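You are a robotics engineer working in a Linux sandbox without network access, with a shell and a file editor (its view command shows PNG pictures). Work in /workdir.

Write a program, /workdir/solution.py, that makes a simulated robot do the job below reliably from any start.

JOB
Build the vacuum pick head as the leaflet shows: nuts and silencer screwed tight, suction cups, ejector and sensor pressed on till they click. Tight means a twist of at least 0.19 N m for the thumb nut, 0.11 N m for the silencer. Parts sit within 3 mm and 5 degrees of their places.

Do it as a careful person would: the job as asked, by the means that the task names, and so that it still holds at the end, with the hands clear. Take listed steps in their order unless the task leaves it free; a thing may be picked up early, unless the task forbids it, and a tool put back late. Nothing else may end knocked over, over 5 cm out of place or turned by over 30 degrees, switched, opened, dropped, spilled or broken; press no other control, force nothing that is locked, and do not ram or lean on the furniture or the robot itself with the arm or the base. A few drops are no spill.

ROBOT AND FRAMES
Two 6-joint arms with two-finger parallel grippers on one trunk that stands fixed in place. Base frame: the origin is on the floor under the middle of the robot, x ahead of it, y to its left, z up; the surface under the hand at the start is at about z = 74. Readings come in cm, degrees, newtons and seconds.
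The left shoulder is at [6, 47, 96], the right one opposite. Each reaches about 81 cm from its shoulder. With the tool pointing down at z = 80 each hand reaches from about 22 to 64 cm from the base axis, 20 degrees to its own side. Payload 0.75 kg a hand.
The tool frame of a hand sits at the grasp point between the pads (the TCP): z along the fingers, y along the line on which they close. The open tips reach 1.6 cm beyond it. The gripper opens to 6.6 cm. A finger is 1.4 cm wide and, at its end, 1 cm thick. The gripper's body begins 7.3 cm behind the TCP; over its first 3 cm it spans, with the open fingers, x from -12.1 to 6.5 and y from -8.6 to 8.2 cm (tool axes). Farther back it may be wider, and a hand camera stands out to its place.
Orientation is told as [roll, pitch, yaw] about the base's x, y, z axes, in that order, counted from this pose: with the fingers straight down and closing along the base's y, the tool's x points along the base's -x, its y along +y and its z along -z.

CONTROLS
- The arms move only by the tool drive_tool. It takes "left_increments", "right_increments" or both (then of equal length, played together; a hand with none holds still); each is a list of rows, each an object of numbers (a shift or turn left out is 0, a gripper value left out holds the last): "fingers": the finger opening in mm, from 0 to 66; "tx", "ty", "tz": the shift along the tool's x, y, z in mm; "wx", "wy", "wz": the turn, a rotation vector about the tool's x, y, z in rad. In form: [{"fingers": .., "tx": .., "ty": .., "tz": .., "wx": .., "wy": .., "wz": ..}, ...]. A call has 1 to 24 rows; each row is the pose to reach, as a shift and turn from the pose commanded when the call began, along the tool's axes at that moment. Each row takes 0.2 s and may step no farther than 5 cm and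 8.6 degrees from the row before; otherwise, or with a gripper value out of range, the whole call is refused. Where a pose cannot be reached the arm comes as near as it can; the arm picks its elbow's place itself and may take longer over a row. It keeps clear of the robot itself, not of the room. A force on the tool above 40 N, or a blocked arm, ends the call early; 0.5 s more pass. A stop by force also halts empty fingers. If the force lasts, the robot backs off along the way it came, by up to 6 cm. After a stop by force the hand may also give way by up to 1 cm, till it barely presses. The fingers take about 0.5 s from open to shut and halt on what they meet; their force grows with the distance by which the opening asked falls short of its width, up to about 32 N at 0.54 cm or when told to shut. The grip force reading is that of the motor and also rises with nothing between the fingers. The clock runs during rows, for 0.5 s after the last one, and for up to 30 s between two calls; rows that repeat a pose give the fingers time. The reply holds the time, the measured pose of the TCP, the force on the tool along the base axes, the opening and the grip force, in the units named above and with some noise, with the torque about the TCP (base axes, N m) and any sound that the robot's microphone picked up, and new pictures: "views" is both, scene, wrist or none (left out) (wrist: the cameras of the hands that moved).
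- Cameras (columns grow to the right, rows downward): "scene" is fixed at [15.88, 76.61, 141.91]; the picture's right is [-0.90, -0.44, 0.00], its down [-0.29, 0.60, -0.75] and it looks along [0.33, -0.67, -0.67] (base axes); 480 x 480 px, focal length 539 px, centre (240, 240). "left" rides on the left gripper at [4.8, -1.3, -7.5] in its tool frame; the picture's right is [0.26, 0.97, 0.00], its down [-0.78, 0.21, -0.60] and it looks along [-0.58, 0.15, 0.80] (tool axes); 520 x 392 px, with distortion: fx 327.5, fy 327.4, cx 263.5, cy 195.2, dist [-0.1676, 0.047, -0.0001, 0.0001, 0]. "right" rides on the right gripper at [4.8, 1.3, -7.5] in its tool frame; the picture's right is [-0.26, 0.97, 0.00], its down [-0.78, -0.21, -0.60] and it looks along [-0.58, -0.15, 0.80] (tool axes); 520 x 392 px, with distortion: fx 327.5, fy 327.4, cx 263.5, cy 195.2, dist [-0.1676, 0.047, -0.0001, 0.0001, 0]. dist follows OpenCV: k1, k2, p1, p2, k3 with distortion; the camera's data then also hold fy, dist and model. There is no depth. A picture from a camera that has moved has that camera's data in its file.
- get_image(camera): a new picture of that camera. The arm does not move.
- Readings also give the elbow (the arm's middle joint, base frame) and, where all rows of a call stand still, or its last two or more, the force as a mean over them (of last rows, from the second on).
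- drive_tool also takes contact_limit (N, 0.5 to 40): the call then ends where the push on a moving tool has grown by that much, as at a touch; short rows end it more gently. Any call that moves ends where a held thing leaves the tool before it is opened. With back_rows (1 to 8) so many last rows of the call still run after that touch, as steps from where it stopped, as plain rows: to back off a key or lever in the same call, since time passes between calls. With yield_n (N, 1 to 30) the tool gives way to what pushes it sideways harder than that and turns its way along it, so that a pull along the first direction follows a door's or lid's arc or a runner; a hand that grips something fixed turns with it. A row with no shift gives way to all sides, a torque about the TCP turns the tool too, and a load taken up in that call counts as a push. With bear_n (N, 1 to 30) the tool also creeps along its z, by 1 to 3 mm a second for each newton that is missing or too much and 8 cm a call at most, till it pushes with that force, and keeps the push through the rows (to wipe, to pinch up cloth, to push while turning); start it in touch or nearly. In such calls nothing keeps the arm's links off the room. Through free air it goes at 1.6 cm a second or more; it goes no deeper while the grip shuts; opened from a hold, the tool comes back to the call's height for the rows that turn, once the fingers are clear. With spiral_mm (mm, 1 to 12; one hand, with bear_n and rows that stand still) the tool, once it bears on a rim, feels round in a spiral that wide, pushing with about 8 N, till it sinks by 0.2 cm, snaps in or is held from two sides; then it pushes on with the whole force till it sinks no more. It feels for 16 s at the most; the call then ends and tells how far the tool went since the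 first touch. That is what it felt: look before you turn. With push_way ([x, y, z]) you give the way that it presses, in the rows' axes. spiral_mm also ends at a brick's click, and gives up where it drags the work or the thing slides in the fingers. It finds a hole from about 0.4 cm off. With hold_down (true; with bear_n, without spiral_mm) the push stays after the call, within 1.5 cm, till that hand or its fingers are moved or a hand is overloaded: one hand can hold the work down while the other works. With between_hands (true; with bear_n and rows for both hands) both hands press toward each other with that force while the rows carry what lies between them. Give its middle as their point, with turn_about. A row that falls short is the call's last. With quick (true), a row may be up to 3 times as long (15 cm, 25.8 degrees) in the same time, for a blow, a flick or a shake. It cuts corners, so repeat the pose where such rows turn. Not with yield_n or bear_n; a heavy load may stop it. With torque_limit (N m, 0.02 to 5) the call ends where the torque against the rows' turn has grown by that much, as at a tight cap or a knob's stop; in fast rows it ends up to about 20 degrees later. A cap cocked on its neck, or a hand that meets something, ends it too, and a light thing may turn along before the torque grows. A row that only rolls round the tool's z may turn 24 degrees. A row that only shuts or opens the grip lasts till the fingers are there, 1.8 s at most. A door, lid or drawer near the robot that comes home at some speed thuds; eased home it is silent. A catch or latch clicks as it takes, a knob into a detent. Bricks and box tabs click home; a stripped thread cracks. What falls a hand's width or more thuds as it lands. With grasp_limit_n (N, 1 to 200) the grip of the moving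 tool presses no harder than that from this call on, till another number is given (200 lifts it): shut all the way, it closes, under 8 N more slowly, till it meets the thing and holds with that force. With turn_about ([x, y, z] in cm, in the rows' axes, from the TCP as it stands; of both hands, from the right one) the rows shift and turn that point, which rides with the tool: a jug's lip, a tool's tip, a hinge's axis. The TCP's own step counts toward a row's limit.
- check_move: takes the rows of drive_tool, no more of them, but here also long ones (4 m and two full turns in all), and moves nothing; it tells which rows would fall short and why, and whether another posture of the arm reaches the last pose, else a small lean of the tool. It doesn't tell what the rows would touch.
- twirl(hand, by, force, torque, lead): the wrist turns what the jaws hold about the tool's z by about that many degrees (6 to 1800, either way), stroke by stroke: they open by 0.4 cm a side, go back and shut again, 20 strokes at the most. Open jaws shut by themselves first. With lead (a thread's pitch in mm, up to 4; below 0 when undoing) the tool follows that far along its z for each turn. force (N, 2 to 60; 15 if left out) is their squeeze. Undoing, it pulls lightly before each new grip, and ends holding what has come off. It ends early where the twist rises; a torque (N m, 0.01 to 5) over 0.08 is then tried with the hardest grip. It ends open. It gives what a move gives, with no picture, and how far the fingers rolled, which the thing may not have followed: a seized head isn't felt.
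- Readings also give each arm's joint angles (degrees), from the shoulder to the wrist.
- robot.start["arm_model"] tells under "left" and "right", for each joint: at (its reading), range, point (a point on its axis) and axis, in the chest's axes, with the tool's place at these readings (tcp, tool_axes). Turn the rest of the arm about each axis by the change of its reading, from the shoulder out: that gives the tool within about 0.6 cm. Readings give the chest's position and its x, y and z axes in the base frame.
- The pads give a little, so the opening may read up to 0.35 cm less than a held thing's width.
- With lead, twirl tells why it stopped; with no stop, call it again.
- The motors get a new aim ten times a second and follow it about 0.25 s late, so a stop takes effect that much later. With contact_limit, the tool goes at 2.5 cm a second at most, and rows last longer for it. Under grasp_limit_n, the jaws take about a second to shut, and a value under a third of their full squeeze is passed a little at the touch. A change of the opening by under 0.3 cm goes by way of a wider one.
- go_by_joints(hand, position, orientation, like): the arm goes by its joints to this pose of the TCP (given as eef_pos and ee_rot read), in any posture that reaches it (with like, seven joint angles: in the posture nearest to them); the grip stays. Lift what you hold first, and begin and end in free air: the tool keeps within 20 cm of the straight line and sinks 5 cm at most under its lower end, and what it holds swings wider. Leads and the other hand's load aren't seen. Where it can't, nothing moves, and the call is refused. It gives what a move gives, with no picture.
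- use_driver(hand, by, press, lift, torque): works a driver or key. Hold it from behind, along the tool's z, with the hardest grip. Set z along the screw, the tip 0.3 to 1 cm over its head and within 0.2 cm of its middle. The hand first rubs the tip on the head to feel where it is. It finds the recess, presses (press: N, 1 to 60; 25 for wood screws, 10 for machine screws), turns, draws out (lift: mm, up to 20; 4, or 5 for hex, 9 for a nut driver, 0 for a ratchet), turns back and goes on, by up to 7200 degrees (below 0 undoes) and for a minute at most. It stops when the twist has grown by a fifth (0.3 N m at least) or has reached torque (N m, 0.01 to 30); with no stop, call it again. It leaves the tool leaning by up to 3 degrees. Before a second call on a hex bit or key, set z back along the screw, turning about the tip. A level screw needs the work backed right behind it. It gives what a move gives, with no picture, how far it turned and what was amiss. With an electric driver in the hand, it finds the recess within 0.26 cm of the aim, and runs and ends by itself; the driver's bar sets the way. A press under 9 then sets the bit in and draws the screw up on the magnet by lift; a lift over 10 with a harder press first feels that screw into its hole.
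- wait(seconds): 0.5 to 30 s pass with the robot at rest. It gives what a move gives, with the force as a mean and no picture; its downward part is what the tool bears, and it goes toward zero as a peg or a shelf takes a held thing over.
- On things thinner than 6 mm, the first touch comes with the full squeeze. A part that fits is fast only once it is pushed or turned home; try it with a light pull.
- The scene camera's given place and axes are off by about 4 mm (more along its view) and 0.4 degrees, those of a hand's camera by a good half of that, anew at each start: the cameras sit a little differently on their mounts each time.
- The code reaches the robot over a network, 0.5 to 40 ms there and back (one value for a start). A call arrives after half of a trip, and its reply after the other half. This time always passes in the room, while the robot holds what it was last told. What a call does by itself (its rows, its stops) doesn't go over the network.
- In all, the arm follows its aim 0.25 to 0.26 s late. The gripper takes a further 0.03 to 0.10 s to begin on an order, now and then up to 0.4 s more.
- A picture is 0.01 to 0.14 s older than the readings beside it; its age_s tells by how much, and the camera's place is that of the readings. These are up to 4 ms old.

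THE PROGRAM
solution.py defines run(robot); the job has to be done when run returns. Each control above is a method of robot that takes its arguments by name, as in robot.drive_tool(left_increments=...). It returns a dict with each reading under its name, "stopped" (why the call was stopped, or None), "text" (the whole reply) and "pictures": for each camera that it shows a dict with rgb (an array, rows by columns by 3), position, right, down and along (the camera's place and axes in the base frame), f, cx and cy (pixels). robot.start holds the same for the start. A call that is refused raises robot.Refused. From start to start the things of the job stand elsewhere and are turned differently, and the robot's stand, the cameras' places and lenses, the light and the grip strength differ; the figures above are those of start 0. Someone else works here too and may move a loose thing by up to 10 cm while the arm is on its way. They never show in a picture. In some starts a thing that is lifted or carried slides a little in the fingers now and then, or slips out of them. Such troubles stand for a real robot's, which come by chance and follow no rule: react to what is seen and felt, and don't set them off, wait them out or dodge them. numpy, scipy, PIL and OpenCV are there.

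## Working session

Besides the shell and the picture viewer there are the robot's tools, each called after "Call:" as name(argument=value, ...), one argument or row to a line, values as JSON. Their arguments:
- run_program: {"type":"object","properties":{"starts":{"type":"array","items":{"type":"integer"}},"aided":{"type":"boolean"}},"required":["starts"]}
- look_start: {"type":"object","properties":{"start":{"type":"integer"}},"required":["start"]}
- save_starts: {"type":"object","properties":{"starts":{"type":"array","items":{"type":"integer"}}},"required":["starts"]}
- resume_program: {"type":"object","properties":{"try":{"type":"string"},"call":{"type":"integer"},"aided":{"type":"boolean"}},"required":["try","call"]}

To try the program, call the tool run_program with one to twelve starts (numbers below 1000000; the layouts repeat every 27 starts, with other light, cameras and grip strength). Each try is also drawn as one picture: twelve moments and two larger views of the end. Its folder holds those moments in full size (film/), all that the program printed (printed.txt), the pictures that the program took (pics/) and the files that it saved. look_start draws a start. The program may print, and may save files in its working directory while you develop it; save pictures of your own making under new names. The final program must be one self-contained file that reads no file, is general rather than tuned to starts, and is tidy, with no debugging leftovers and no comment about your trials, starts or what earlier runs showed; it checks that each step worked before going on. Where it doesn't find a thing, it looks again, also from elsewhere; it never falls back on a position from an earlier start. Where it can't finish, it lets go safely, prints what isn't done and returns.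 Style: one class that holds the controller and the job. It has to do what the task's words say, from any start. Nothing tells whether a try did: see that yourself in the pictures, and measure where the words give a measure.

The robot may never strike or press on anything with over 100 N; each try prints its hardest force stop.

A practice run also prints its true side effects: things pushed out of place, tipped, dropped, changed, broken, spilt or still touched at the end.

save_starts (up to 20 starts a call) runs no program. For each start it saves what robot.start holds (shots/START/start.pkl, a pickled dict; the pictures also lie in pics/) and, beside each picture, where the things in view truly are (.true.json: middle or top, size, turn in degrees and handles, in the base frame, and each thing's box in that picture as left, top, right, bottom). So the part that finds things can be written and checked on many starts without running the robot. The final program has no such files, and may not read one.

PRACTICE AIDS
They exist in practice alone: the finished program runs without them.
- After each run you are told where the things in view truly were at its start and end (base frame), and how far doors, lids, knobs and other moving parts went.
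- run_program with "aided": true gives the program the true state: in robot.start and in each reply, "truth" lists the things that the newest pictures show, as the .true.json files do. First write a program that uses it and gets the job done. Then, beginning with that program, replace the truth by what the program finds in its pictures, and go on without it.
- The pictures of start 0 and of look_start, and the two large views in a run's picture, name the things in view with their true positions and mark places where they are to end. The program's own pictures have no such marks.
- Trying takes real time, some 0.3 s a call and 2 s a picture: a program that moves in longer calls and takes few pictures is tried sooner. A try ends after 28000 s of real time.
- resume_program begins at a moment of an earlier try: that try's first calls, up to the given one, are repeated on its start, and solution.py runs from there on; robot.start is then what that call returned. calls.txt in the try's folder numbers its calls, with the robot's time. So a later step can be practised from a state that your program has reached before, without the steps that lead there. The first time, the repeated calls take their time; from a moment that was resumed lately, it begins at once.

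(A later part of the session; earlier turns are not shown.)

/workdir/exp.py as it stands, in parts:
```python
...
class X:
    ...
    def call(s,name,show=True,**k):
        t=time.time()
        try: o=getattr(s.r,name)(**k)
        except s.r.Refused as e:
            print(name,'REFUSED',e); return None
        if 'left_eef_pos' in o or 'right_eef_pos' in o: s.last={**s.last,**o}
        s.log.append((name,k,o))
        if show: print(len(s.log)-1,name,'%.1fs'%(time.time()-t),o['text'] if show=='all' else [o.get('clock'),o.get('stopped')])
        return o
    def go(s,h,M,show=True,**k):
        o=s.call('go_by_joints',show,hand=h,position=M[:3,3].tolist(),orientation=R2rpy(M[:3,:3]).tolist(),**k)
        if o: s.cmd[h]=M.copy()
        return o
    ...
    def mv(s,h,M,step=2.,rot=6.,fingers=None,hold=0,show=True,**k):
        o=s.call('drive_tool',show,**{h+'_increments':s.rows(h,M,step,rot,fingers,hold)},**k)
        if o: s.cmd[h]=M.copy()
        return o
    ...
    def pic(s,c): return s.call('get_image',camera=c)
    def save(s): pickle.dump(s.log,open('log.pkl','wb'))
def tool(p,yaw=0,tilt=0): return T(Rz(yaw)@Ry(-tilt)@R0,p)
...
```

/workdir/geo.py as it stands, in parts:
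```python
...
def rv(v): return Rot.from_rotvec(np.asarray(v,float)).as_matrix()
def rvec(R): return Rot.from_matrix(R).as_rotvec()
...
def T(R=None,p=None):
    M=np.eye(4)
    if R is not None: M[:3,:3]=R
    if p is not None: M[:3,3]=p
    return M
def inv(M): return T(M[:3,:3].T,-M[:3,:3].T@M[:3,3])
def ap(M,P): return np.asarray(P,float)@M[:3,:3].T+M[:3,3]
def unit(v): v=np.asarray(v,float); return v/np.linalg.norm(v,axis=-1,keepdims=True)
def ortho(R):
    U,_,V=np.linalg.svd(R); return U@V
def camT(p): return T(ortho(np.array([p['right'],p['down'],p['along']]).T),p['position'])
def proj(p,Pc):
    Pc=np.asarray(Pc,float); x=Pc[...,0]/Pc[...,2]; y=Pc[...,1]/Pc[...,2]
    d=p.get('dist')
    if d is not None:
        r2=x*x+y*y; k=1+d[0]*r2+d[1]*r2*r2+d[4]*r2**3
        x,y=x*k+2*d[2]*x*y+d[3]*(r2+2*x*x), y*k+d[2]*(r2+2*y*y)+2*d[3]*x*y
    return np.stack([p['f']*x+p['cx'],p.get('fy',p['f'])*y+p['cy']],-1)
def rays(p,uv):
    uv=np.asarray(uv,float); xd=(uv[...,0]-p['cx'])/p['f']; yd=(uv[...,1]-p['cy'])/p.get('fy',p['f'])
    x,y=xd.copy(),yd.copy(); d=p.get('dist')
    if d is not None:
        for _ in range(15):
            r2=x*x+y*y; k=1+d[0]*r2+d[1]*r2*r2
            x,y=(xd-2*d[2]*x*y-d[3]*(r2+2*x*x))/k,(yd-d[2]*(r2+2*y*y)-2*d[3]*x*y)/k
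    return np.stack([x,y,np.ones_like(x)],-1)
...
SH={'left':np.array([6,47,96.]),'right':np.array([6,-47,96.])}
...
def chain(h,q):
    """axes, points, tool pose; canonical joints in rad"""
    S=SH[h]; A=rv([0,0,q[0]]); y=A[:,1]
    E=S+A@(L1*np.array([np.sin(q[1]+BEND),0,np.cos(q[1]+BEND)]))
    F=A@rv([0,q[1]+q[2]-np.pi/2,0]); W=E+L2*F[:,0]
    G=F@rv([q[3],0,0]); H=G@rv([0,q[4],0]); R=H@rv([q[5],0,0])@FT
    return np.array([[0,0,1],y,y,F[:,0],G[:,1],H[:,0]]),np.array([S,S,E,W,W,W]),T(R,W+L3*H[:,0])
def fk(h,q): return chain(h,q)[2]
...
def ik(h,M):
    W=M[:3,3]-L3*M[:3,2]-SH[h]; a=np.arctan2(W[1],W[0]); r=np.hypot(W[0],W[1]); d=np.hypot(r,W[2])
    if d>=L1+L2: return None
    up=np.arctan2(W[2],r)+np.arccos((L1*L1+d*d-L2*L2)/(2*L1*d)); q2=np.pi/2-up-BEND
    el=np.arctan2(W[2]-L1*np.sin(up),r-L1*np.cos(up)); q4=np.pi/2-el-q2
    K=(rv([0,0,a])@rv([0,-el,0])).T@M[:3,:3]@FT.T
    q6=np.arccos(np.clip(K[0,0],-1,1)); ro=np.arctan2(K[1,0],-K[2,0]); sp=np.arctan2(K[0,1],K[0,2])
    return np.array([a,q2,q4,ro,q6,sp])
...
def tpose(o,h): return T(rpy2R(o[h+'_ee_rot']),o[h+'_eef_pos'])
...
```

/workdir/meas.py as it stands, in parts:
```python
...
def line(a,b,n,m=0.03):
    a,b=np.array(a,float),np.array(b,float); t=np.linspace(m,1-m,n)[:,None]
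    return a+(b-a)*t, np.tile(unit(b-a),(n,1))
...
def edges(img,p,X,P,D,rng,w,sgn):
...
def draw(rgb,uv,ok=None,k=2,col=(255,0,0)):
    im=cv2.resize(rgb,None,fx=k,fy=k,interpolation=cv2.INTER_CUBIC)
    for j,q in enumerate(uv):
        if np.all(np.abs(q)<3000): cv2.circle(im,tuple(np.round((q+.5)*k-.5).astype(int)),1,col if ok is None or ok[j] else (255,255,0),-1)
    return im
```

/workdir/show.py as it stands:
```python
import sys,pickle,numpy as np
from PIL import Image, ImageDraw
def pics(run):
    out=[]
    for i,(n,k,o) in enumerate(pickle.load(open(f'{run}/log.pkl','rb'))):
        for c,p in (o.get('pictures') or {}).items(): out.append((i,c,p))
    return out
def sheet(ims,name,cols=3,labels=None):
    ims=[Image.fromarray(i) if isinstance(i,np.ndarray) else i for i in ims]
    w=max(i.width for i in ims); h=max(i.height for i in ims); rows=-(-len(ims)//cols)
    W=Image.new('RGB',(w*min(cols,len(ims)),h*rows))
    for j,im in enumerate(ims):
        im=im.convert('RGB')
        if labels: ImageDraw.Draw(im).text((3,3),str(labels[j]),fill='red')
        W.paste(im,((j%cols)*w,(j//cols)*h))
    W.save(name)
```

```bash
cd /workdir; cat > an2.py <<'E'
import pickle,sys
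from geo import *
from scipy.optimize import least_squares
np.set_printoptions(linewidth=200,suppress=True,precision=2)
out=pickle.load(open('tmp/cal.pkl','rb'))
CAM={'left':T(ortho(np.array([[.256,.967,0],[-.776,.206,-.597],[-.577,.152,.802]]).T),[4.78,-1.28,-7.54]),'right':T(ortho(np.array([[-.256,.967,0],[-.776,-.206,-.597],[-.577,-.152,.802]]).T),[4.78,1.28,-7.54])}
def grav(h,q):
    A,P,M=chain(h,q); pts=[(P[1]+P[2])/2,(P[2]+P[3])/2,P[3]+M[:3,2]*9]; ms=[.9,.9,1.0]; first=[1,2,5]
    t=np.zeros(6)
    for c,m,f in zip(pts,ms,first):
        for j in range(f+1): t[j]+=np.cross(A[j],c-P[j])[2]*-m*.0981
    return t
def X6(u): return T(rv(u[:3]),u[3:])
for key,R in out.items():
    h=key[1]; R=[r for r in R[:24] if r['sc']>.74]
    if len(R)<12: continue
    D=[]
    for r in R:
        M0=tpose(r['o'],h); Xc=inv(M0)@r['C0']; q=ik(h,M0); D.append((q,grav(h,q),r['C'],np.linalg.cholesky(np.linalg.inv(r['cov']+np.diag([1e-3]*3+[.02]*3)**2)).T,r['X'],Xc,np.sign(r['o']['cmd'][1]-q+np.radians([0,1.4,.4,0,0,0]))))
    Xc=np.mean([d[5] for d in D],0); Xc[:3,:3]=ortho(Xc[:3,:3]); B0=R[0]['C']@R[0]['X']
    for mode in ('off','off+g','off+g+mount','all'):
        def res(v,raw=False):
            o=[]; B=B0@T(rv([0,0,v[18]]),v[19:22])
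            for q,g,C,W,X,_,sg in D:
                Cp=fk(h,q+v[:6]+v[6:12]*g+v[22:28]*sg)@Xc@X6(v[12:18]); E=inv(Cp)@B@inv(X); e=np.r_[rvec(E[:3,:3]),E[:3,3]]
                o.append(e if raw else W@e)
            if raw: return np.array(o)
            sd=np.r_[[.05]*6,[.01 if 'g' in mode or mode=='all' else 1e-7]*6,np.array([.005]*3+[.2]*3)*(1 if 'mount' in mode or mode=='all' else 1e-4),.005,.03,.03,.05,[.01 if mode=='all' else 1e-7]*6]
            return np.r_[np.concatenate(o),v/sd]
        s=least_squares(res,np.zeros(28),loss='soft_l1',x_scale=np.r_[[.01]*15,[.1]*3,.01,[.1]*3,[.01]*6],max_nfev=30); e=res(s.x,True)
        print(key,len(D),mode,'rot',np.degrees(np.median(np.abs(e[:,:3]),0)),'mm',10*np.median(np.abs(e[:,3:]),0),'cost',round(s.cost))
        if mode in('off+g+mount','all'): print('    off',np.degrees(s.x[:6]),'g',np.degrees(s.x[6:12]),'cam',np.degrees(s.x[12:15]),s.x[15:18],'play',np.degrees(s.x[22:]))
E
export OMP_NUM_THREADS=1 OPENBLAS_NUM_THREADS=1; time python3 an2.py
```

```text
(1, 'left') 23 off rot [0.11 0.1  0.06] mm [0.33 0.65 0.45] cost 193
(1, 'left') 23 off+g rot [0.12 0.08 0.07] mm [0.33 0.55 0.42] cost 190
(1, 'left') 23 off+g+mount rot [0.1  0.08 0.04] mm [0.38 0.39 0.24] cost 148
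    off [ 0.34 -0.04 -0.37 -0.59  0.4  -1.27] g [ 0.   -0.01  0.11 -0.23  0.2   0.  ] cam [-0.16 -0.16 -0.18] [ 0.19  0.12 -0.16] play [-0.  0. -0.  0. -0. -0.]
(1, 'left') 23 all rot [0.09 0.08 0.04] mm [0.36 0.38 0.26] cost 142
    off [ 0.33 -0.01 -0.15 -0.62  0.43 -1.24] g [ 0.   -0.    0.04 -0.26  0.16 -0.  ] cam [-0.17 -0.16 -0.17] [ 0.2   0.11 -0.18] play [-0.02 -0.01 -0.02  0.01 -0.04 -0.02]
(1, 'right') 14 off rot [0.09 0.11 0.06] mm [0.48 0.31 0.13] cost 128
(1, 'right') 14 off+g rot [0.07 0.11 0.05] mm [0.46 0.29 0.22] cost 122
(1, 'right') 14 off+g+mount rot [0.09 0.16 0.1 ] mm [0.51 0.28 0.23] cost 61
    off [ 0.36  0.91 -0.66 -2.07  1.64 -2.35] g [-0.   -0.03 -0.03  0.03 -0.03 -0.  ] cam [ 0.12  0.04 -0.03] [ 0.29  0.2  -0.5 ] play [ 0. -0. -0.  0.  0. -0.]
(1, 'right') 14 all rot [0.07 0.14 0.09] mm [0.49 0.32 0.26] cost 58
    off [ 0.35  0.91 -0.3  -2.07  1.61 -2.31] g [-0.   -0.03 -0.12  0.03  0.14 -0.  ] cam [ 0.13  0.02 -0.05] [ 0.29  0.22 -0.5 ] play [ 0.02 -0.01 -0.02  0.01  0.02 -0.04]
(6, 'left') 24 off rot [0.19 0.14 0.11] mm [2.02 0.65 0.41] cost 462
(6, 'left') 24 off+g rot [0.18 0.14 0.11] mm [2.05 0.53 0.41] cost 459
(6, 'left') 24 off+g+mount rot [0.11 0.1  0.06] mm [0.49 0.47 0.24] cost 204
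    off [ 0.1  -0.65 -0.   -0.45 -0.73 -1.4 ] g [-0.    0.02  0.11  0.18  0.41  0.  ] cam [-0.07  0.05  0.05] [-0.15 -0.08  0.83] play [-0. -0.  0. -0. -0. -0.]
(6, 'left') 24 all rot [0.11 0.1  0.08] mm [0.41 0.45 0.2 ] cost 195
    off [ 0.08 -0.77  0.27 -0.43 -0.7  -1.4 ] g [0.   0.03 0.04 0.2  0.44 0.  ] cam [-0.07  0.05  0.05] [-0.13 -0.1   0.83] play [-0.03 -0.03 -0.05 -0.01 -0.05 -0.05]
(11, 'left') 23 off rot [0.07 0.11 0.06] mm [0.58 0.49 0.35] cost 222
(11, 'left') 23 off+g rot [0.08 0.1  0.06] mm [0.61 0.34 0.34] cost 210
(11, 'left') 23 off+g+mount rot [0.09 0.12 0.05] mm [0.3  0.45 0.18] cost 150
    off [-1.44  0.53 -0.37  3.86 -0.31 -1.01] g [ 0.   -0.01  0.03  0.    0.24  0.  ] cam [ 0.05  0.03 -0.01] [ 0.08  0.17 -0.4 ] play [-0. -0.  0.  0. -0. -0.]
(11, 'left') 23 all rot [0.07 0.11 0.06] mm [0.37 0.35 0.2 ] cost 141
    off [-1.44  0.66 -0.92  3.87 -0.29 -1.06] g [-0.   -0.02  0.14 -0.04  0.3   0.  ] cam [ 0.05  0.03 -0.01] [ 0.09  0.16 -0.44] play [-0.03 -0.01  0.01  0.    0.   -0.07]
(11, 'right') 19 off rot [0.18 0.19 0.12] mm [3.85 2.24 2.44] cost 1444
(11, 'right') 19 off+g rot [0.2  0.18 0.07] mm [3.63 2.22 2.16] cost 1441
(11, 'right') 19 off+g+mount rot [0.16 0.11 0.16] mm [1.43 2.7  1.7 ] cost 1258
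    off [ 1.58  0.99  2.15 -3.51 -1.2   0.76] g [ 0.   -0.06 -0.3   0.28  0.23  0.  ] cam [-0.19  0.1   0.14] [-0.58  0.6  -0.15] play [-0. -0.  0. -0. -0. -0.]
(11, 'right') 19 all rot [0.24 0.22 0.13] mm [0.92 2.37 1.75] cost 1224
    off [ 1.64  2.07  0.06 -3.41 -1.09  0.87] g [ 0.   -0.14  0.08  0.24 -0.23  0.  ] cam [-0.27  0.05  0.09] [-0.54  0.56 -0.26] play [-0.05  0.09  0.18 -0.09 -0.04 -0.16]
real	1m38.184s
user	1m36.103s
sys	0m0.225s
```

```bash
cd /workdir; df -h . | tail -1
cat > solution.py <<'E'
import sys,os
sys.path.insert(0,'/workdir')
from exp import *
def run(robot):
    x=X(robot); c=x.call; x.call=lambda n,show=False,**k:c(n,False,**k)
    x.go('left',tool([45,56,88],10,-25)); x.go('right',tool([40,-60,88],-10,-25))
    for g in (66,50,36,24,12,0):
        rows=[{'fingers':g}]*3
        x.call('drive_tool',left_increments=rows,right_increments=rows,views='wrist')
    x.go('left',tool([30,30,100],0,0)); x.go('right',tool([30,-30,100],0,0))
    x.go('right',tool([36,-4,88],0,0));x.go('left',tool([36,14,88],-90,50)); 
    x.mv('left',x.cmd['left'],fingers=66,hold=2); x.mv('right',x.cmd['right'],fingers=24,hold=2); x.pic('left')
    x.go('right',tool([36,-4,88],90,0)); x.pic('left')
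    x.save()
E
```

```text
/dev/vda        252G  1.9G   80G   3% /
```

Call:
run_program(
  starts=[0,4,10],
)

```text
start 0: the program ran to its end; ended at 24 s after 17 calls; force stops 0; side effects: none; picture: runs/006_start0/film.png
truly, at the start (base frame, cm): pick head body middle [42.7, 2.8, 76.4], turned 79.0 degrees; brass stem middle [36.3, 45.8, 76.6], turned 57.0 degrees; brass stem middle [26.5, 30.7, 76.6], turned -69.0 degrees; brass stem middle [56.9, 16.7, 76.6], turned -136.0 degrees; brass stem middle [29.0, -0.1, 76.6], turned -88.0 degrees; retaining strip middle [52.6, -34.7, 75.6], turned -99.0 degrees; thumb nut middle [49.7, -18.2, 74.7], turned -1.0 degrees; thumb nut middle [29.1, -34.9, 74.7], turned 150.0 degrees; silencer middle [70.4, -22.2, 76.2], turned -45.0 degrees; ejector cartridge middle [55.1, -5.9, 75.6], turned -42.0 degrees; vacuum sensor middle [30.4, -14.1, 75.6], turned 101.0 degrees; suction cup middle [61.2, 12.4, 74.9], turned 105.0 degrees; suction cup middle [26.7, 22.1, 74.9], turned 22.0 degrees; suction cup middle [30.6, 12.4, 74.9], turned 92.0 degrees; suction cup middle [36.3, 32.4, 74.9], turned 152.0 degrees; fitting stand middle [40.5, -27.0, 75.0], turned -90.0 degrees
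truly, at the end (base frame, cm): pick head body middle [42.7, 2.8, 76.4], turned 79.0 degrees; brass stem middle [36.3, 45.8, 76.6], turned 57.0 degrees; brass stem middle [26.5, 30.7, 76.6], turned -69.0 degrees; brass stem middle [56.9, 16.7, 76.6], turned -136.0 degrees; brass stem middle [29.0, -0.1, 76.6], turned -88.0 degrees; retaining strip middle [52.6, -34.7, 75.6], turned -99.0 degrees; thumb nut middle [49.7, -18.2, 74.7], turned -1.0 degrees; thumb nut middle [29.1, -34.9, 74.7], turned 150.0 degrees; silencer middle [70.4, -22.2, 76.2], turned -45.0 degrees; ejector cartridge middle [55.1, -5.9, 75.6], turned -42.0 degrees; vacuum sensor middle [30.4, -14.1, 75.6], turned 101.0 degrees; suction cup middle [61.2, 12.4, 74.9], turned 105.0 degrees; suction cup middle [26.7, 22.1, 74.9], turned 22.0 degrees; suction cup middle [30.6, 12.4, 74.9], turned 92.0 degrees; suction cup middle [36.3, 32.4, 74.9], turned 152.0 degrees; stem stand middle [45.5, 32.0, 74.9], turned -90.0 degrees

start 4: the program ran to its end; ended at 25 s after 17 calls; force stops 0; side effects: none; picture: runs/006_start4/film.png
truly, at the start (base frame, cm): pick head body middle [48.3, -10.6, 76.4], turned 180.0 degrees; brass stem middle [45.1, 4.0, 76.6], turned 104.0 degrees; brass stem middle [48.4, 10.0, 76.6], turned 54.0 degrees; brass stem middle [47.0, 15.4, 76.6], turned 161.0 degrees; retaining strip middle [58.9, -36.0, 75.6], turned -87.0 degrees; thumb nut middle [52.1, -22.1, 74.7], turned -38.0 degrees; thumb nut middle [28.2, -17.9, 74.7], turned -74.0 degrees; silencer middle [26.8, -29.1, 76.2], turned -156.0 degrees; ejector cartridge middle [41.9, -0.5, 75.6], turned 161.0 degrees; vacuum sensor middle [50.9, -39.7, 75.6], turned 45.0 degrees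; suction cup middle [48.5, 30.0, 74.9], turned -133.0 degrees; suction cup middle [44.0, 26.6, 75.1], turned -127.0 degrees; suction cup middle [56.2, 4.5, 74.9], turned 39.0 degrees; suction cup middle [36.3, -0.3, 74.9], turned 54.0 degrees; fitting stand middle [40.5, -32.0, 75.0], turned -90.0 degrees; stem stand middle [34.0, 24.7, 74.9], turned -126.0 degrees
truly, at the end (base frame, cm): pick head body middle [48.3, -10.6, 76.4], turned 180.0 degrees; brass stem middle [45.1, 4.0, 76.6], turned 104.0 degrees; brass stem middle [44.7, 44.5, 76.6], turned -84.0 degrees; brass stem middle [48.4, 10.0, 76.6], turned 54.0 degrees; brass stem middle [47.0, 15.4, 76.6], turned 161.0 degrees; retaining strip middle [58.9, -36.0, 75.6], turned -87.0 degrees; thumb nut middle [52.1, -22.1, 74.7], turned -38.0 degrees; thumb nut middle [28.2, -17.9, 74.7], turned -74.0 degrees; silencer middle [26.8, -29.1, 76.2], turned -156.0 degrees; ejector cartridge middle [41.9, -0.5, 75.6], turned 161.0 degrees; vacuum sensor middle [50.9, -39.7, 75.6], turned 45.0 degrees; suction cup middle [48.5, 30.0, 74.9], turned -133.0 degrees; suction cup middle [44.0, 26.6, 75.1], turned -127.0 degrees; suction cup middle [56.2, 4.5, 74.9], turned 39.0 degrees; suction cup middle [36.3, -0.3, 74.9], turned 54.0 degrees; stem stand middle [34.0, 24.7, 74.9], turned -126.0 degrees

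start 10: the program ran to its end; ended at 24 s after 17 calls; force stops 0; side effects: none; picture: runs/006_start10/film.png
truly, at the start (base frame, cm): pick head body middle [45.5, 2.1, 76.4], turned -91.0 degrees; brass stem middle [56.6, 19.4, 76.6], turned -143.0 degrees; brass stem middle [27.4, -4.5, 76.6], turned 60.0 degrees; brass stem middle [29.9, 8.5, 76.6], turned 157.0 degrees; brass stem middle [57.3, -6.3, 76.6], turned -158.0 degrees; retaining strip middle [56.4, -32.5, 75.5], turned 82.0 degrees; thumb nut middle [30.2, -10.9, 74.7], turned 156.0 degrees; thumb nut middle [40.2, -19.4, 75.3], turned 165.0 degrees; silencer middle [29.7, 1.9, 76.2], turned 104.0 degrees; ejector cartridge middle [20.8, -4.6, 75.6], turned -66.0 degrees; vacuum sensor middle [44.4, -38.4, 75.6], turned -62.0 degrees; suction cup middle [28.1, 16.9, 74.9], turned -136.0 degrees; suction cup middle [56.2, 13.2, 74.9], turned -141.0 degrees; suction cup middle [34.2, 0.0, 74.9], turned -163.0 degrees; fitting stand middle [35.5, -27.0, 75.0], turned -90.0 degrees; stem stand middle [40.5, 32.0, 74.9], turned -90.0 degrees
truly, at the end (base frame, cm): pick head body middle [45.5, 2.1, 76.4], turned -91.0 degrees; brass stem middle [56.6, 19.4, 76.6], turned -143.0 degrees; brass stem middle [27.4, -4.5, 76.6], turned 60.0 degrees; brass stem middle [29.9, 8.5, 76.6], turned 157.0 degrees; brass stem middle [57.3, -6.3, 76.6], turned -158.0 degrees; retaining strip middle [56.4, -32.5, 75.5], turned 82.0 degrees; thumb nut middle [30.2, -10.9, 74.7], turned 156.0 degrees; thumb nut middle [40.2, -19.4, 75.3], turned 165.0 degrees; silencer middle [29.7, 1.9, 76.2], turned 104.0 degrees; ejector cartridge middle [20.8, -4.6, 75.6], turned -66.0 degrees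; vacuum sensor middle [44.4, -38.4, 75.6], turned -62.0 degrees; suction cup middle [56.2, 13.2, 74.9], turned -141.0 degrees; suction cup middle [34.2, 0.0, 74.9], turned -163.0 degrees; stem stand middle [40.5, 32.0, 74.9], turned -90.0 degrees; fitting stand middle [35.5, -27.0, 75.0], turned -90.0 degrees; strip rest middle [56.9, -25.8, 74.6], turned -95.0 degrees
```

```bash
cd /workdir; python3 -c "
from show import *
import cv2
P=pics('runs/006_start0')[3:]
def en(a):
    a=(255*(a/255.)**.55).astype(np.uint8).copy()
    for x in range(0,520,50): a[::4,x]=(255,0,0)
    for y in range(0,392,50): a[y,::4]=(255,0,0)
    return a
L=[en(p['rgb']) for i,c,p in P if c=='left']
ims=[L[0],L[2],L[3],L[4]]+[Image.fromarray((255*(P[k][2]['rgb'][::-1,::-1]/255.)**.55).astype(np.uint8)) for k in (-2,-1)]
sheet(ims,'tmp/a.png',3)
"
```

```text
(no output)
```

View /workdir/tmp/a.png

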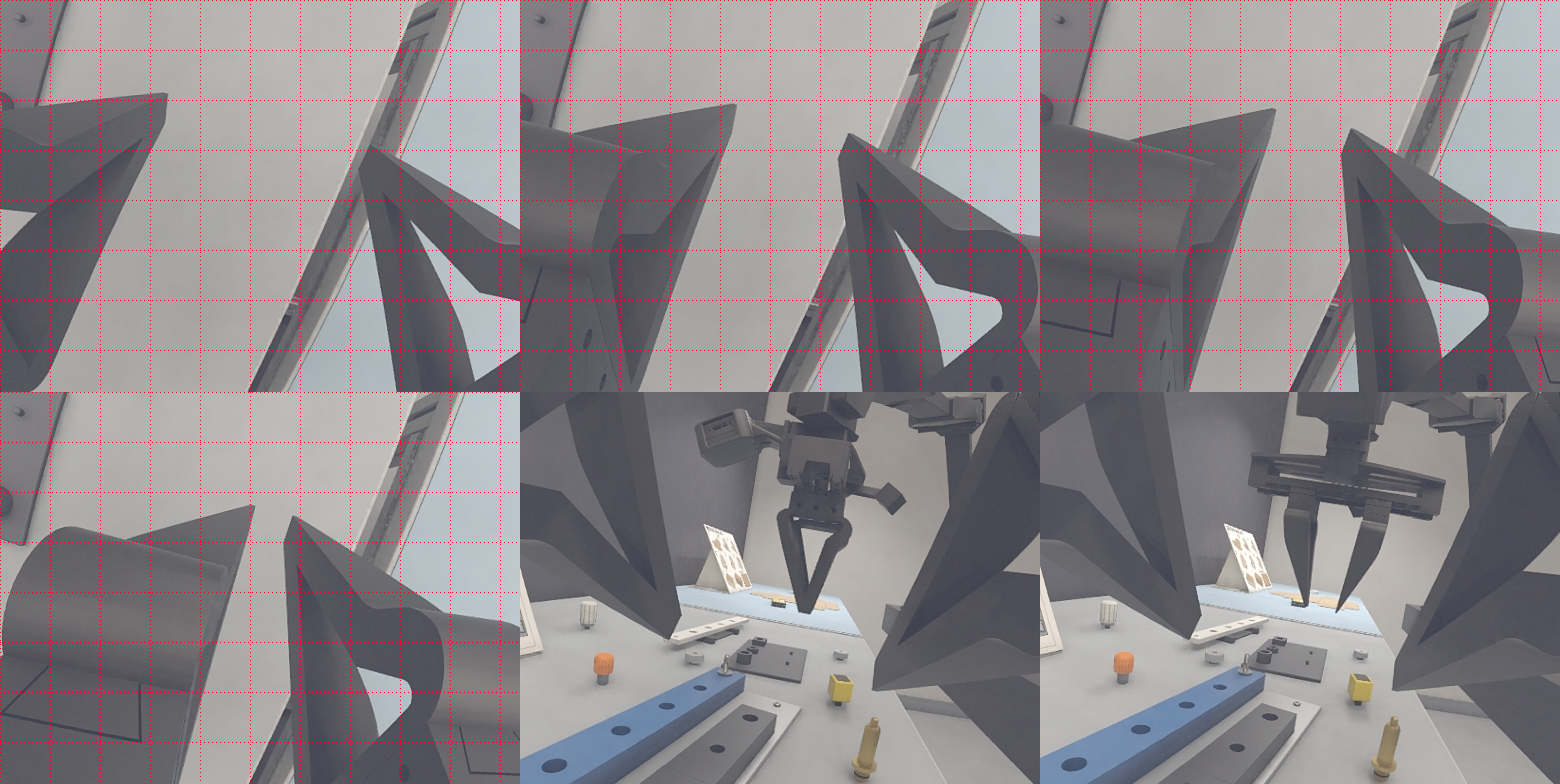

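```bash
cd /workdir; cat > m_fing.py <<'E'
from meas import *
np.set_printoptions(linewidth=200,suppress=True,precision=3)
L=pickle.load(open('runs/005_start1/log.pkl','rb'))
Xs=np.array([inv(tpose(o,'left'))@camT(o['pictures']['left']) for n,k,o in L if 'left' in (o.get('pictures') or {}) and 'left_eef_pos' in o])
print('cam in tool mean/sd',Xs[:,:3,3].mean(0),Xs[:,:3,3].std(0))
S=[]  # (group, cam, picture, gap, X)
allX={'left':[],'right':[]}
for st in range(30):
    s=pickle.load(open(f'shots/{st}/start.pkl','rb'))
    for h in SH: allX[h].append(inv(tpose(s,h))@camT(s['pictures'][h]))
CAM={h:np.mean(allX[h],0) for h in SH}
for h in SH: CAM[h][:3,:3]=ortho(CAM[h][:3,:3]); print(h,CAM[h][:3].T.round(4).tolist(),np.std(allX[h],0)[:3,3])
g=0
for st in (0,4,10):
    L=pickle.load(open(f'runs/006_start{st}/log.pkl','rb'))
    for h in SH:
        for n,k,o in L[3:8]: S.append((g,h,o['pictures'][h],o[h+'_finger_gap']))
        g+=1
for st in range(1,30):
    if st in(4,10): continue
    s=pickle.load(open(f'shots/{st}/start.pkl','rb'))
    for h in SH: S.append((g,h,s['pictures'][h],s[h+'_finger_gap'])); g+=1
print([s[3] for s in S[:10]])
F=np.array([[.45,0,1.6],[-.45,0,1.6],[.45,.15,1.6],[1.4,1.2,-2],[-1.9,.1,-4]])
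def model(F,gap):
    E=[]
    for s in(1,-1):
        V=(F+[0,gap/2,0])*[1,s,1]
        for a,b,n,m in((0,1,4,.25),(1,4,16,.05),(3,2,14,.06)):
            P,D=line(V[a],V[b],n,m); E.append((P,D*s))
    return [np.concatenate(a) for a in zip(*E)]
U=np.zeros((g,6))
from scipy.sparse import lil_matrix
for it,rng in enumerate((14,10,6,4,3,2,2)):
    obs=[]
    for gi,h,p,gap in S:
        P,D=model(F,gap); X=inv(CAM[h]@T(rv(U[gi,:3]),U[gi,3:])); img=p['rgb'].astype('f')
        a=edges(img,p,X,P,D,rng,np.tile([.3,.4,.3],(len(P),1)),np.ones(len(P))*SG) if (SG:=-1) else 0
        b=edges(img,p,X,P,D,rng,np.tile([.3,.4,.3],(len(P),1)),np.ones(len(P)))
        q,n,ok,stg=a if a[3].sum()>b[3].sum() else b
        obs.append((q,n,ok&(stg>20)))
    def one(F,u,j):
        gi,h,p,gap=S[j]; q,n,ok=obs[j]; return ((proj(p,ap(inv(CAM[h]@T(rv(u[:3]),u[3:])),model(F,gap)[0]))-q)*n).sum(1)[ok]
    for _ in range(3):
        N=15+6*g; H=np.zeros((N,N)); b=np.zeros(N); rs=[]
        for j,(gi,*_) in enumerate(S):
            v=np.r_[F.ravel(),U[gi]]; f=lambda v:one(v[:15].reshape(5,3),v[15:],j); r=f(v); J=np.array([(f(v+1e-4*e)-r)/1e-4 for e in np.eye(21)]).T
            w=1/(1+(r/max(.4,rng/4))**2)/.3**2; ix=np.r_[:15,15+6*gi:21+6*gi]; H[np.ix_(ix,ix)]+=J.T@(J*w[:,None]); b[ix]+=J.T@(w*r); rs.append(r)
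        pw=np.r_[np.ones(15)*1,np.tile(1/np.array([.004]*3+[.15,.15,.35])**2,g)]; pw[[11,14]]=1e6; H+=np.diag(pw); b[15:]+=pw[15:]*U.ravel()
        for i,j in((2,8),(2,5)): e=np.zeros(N); e[i]=1;e[j]=-1; H+=1e4*np.outer(e,e); b+=1e4*e*(F.ravel()[i]-F.ravel()[j])
        d=-np.linalg.solve(H,b); F+=d[:15].reshape(5,3); U+=d[15:].reshape(-1,6)
print(F,np.median(np.abs(np.concatenate(rs)))); print('mount mean',U.mean(0),'sd',U.std(0),'max',np.abs(U).max(0))
print([np.median(np.abs(r)).round(2) for r in rs[:30]])
pickle.dump((F,U,CAM,S[:30]),open('tmp/fing.pkl','wb'))
sheet([draw(S[j][2]['rgb'],proj(S[j][2],ap(inv(CAM[S[j][1]]@T(rv(U[S[j][0],:3]),U[S[j][0],3:])),model(F,S[j][3])[0])),obs[j][2],k=1) for j in(0,3,9)],'tmp/a.png')
E
export OMP_NUM_THREADS=1 OPENBLAS_NUM_THREADS=1; time python3 m_fing.py
```

```text
cam in tool mean/sd [ 4.708 -1.255 -7.532] [0.021 0.018 0.019]
left [[0.2561, 0.9667, 0.0001], [-0.7757, 0.2056, -0.5967], [-0.5768, 0.1527, 0.8025], [4.7728, -1.2653, -7.5463]] [0.037 0.041 0.018]
right [[-0.256, 0.9667, 0.0001], [-0.7758, -0.2054, -0.5966], [-0.5767, -0.1528, 0.8025], [4.7582, 1.274, -7.519]] [0.077 0.064 0.023]
[6.6, 4.98, 3.6, 2.4, 1.21, 6.6, 4.99, 3.6, 2.4, 1.19]
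[[-11.409   8.049   2.161]
 [  0.013  -0.061   2.161]
 [  0.708   0.01    2.161]
 [  1.544   1.8    -2.   ]
 [ -2.23    0.564  -4.002]] 0.06801530133920686
mount mean [-0.001  0.001  0.001 -0.02  -0.003 -0.01 ] sd [0.002 0.004 0.003 0.132 0.172 0.348] max [0.005 0.017 0.007 0.263 0.456 1.046]
[np.float64(0.1), np.float64(0.2), np.float64(0.05), np.float64(0.05), np.float64(0.16), np.float64(0.12), np.float64(0.08), np.float64(0.06), np.float64(0.09), np.float64(0.21), np.float64(0.08), np.float64(0.07), np.float64(0.19), np.float64(0.48), np.float64(0.24), np.float64(0.07), np.float64(0.06), np.float64(0.05), np.float64(0.23), np.float64(0.11), np.float64(0.2), np.float64(0.09), np.float64(0.31), np.float64(0.07), np.float64(0.14), np.float64(0.1), np.float64(0.12), np.float64(0.09), np.float64(0.1), np.float64(0.09)]
real	0m19.493s
user	0m19.090s
sys	0m0.276s
```

View /workdir/tmp/a.png

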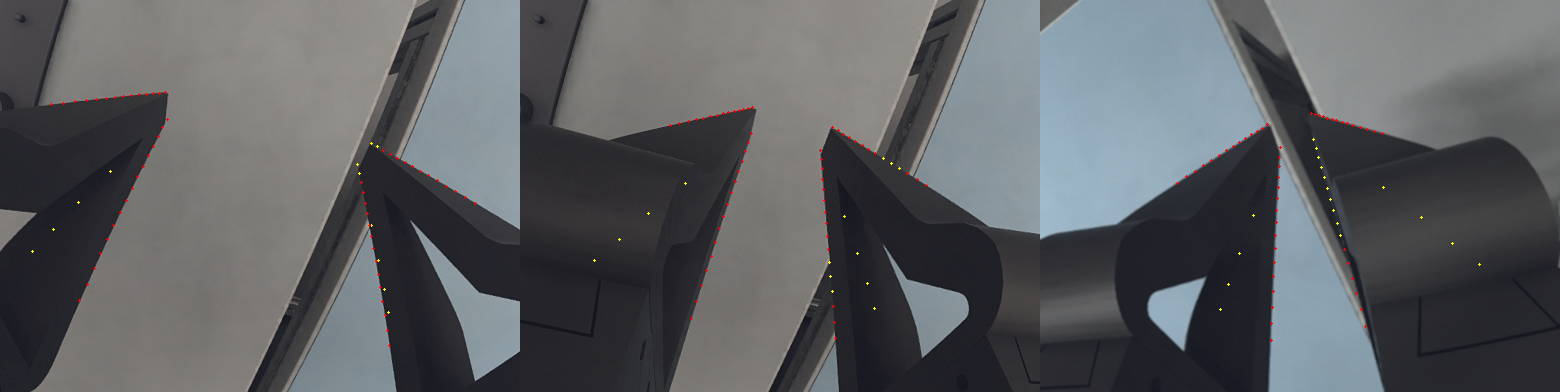

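```bash
cd /workdir; sed -i 's/^F=np.array.*/F=np.array([[.55,0,1.7],[-.3,0,1.7],[.55,.1,1.7],[1.55,1.8,-2],[-2.2,.55,-4]]); F0=F.copy()/; s/enumerate((14,10,6,4,3,2,2))/enumerate((12,8,6,4,3,2,2,2))/; s/pw=np.r_\[np.ones(15)\*1,/pw=np.r_[np.ones(15)*(1e4 if it<2 else 25),/; s/b\[15:\]+=pw\[15:\]\*U.ravel()/b+=pw*np.r_[(F-F0).ravel(),U.ravel()]/' m_fing.py; export OMP_NUM_THREADS=1 OPENBLAS_NUM_THREADS=1; sed -i 's/^print(\[np.median.*//' m_fing.py; python3 m_fing.py | tail -7; python3 - <<'E'
from meas import *
F,U,CAM,S=pickle.load(open('tmp/fing.pkl','rb'))
# knuckle outline: triangulate by hand-picked pixels of start 0, left camera
C=CAM['left']@T(rv(U[0,:3]),U[0,3:]); p=S[0][2]
def tri(obs):
    A=[];b=[]
    for (u,v),gap,s in obs:
        r=unit(C[:3,:3]@rays(p,[u,v])); o=C[:3,3]-[0,s*gap/2,0]; r=r*[1,s,1]; o=o*[1,s,1]
        M=np.eye(3)-np.outer(r,r); A.append(M); b.append(M@o)
    return np.linalg.lstsq(np.vstack(A),np.concatenate(b),rcond=None)[0].round(2)
print('knee inner',tri([((440,231),3.6,1),((390,223),2.4,1),((370,215),1.21,1),((502,243),6.6,1)]))
print('knuckle apex inner',tri([((518,290),3.6,1),((483,280),2.4,1),((444,272),1.21,1)]))
print('knuckle top inner',tri([((222,176),1.21,-1),((182,166),2.4,-1),((142,157),3.6,-1)]))
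E
```

```text
[6.6, 4.98, 3.6, 2.4, 1.21, 6.6, 4.99, 3.6, 2.4, 1.19]
[[ 0.526 -0.007  1.627]
 [-0.158 -0.013  1.62 ]
 [ 0.812  0.213  1.627]
 [ 1.539  1.779 -2.   ]
 [-2.206  0.559 -4.   ]] 0.07167419726492294
mount mean [-0.001  0.001  0.001 -0.026  0.005  0.034] sd [0.002 0.004 0.004 0.123 0.151 0.285] max [0.005 0.013 0.02  0.247 0.36  0.757]
knee inner [ 2.22  0.16 -4.32]
knuckle apex inner [ 2.57  0.63 -5.61]
knuckle top inner [ 2.    0.69 -3.77]
```

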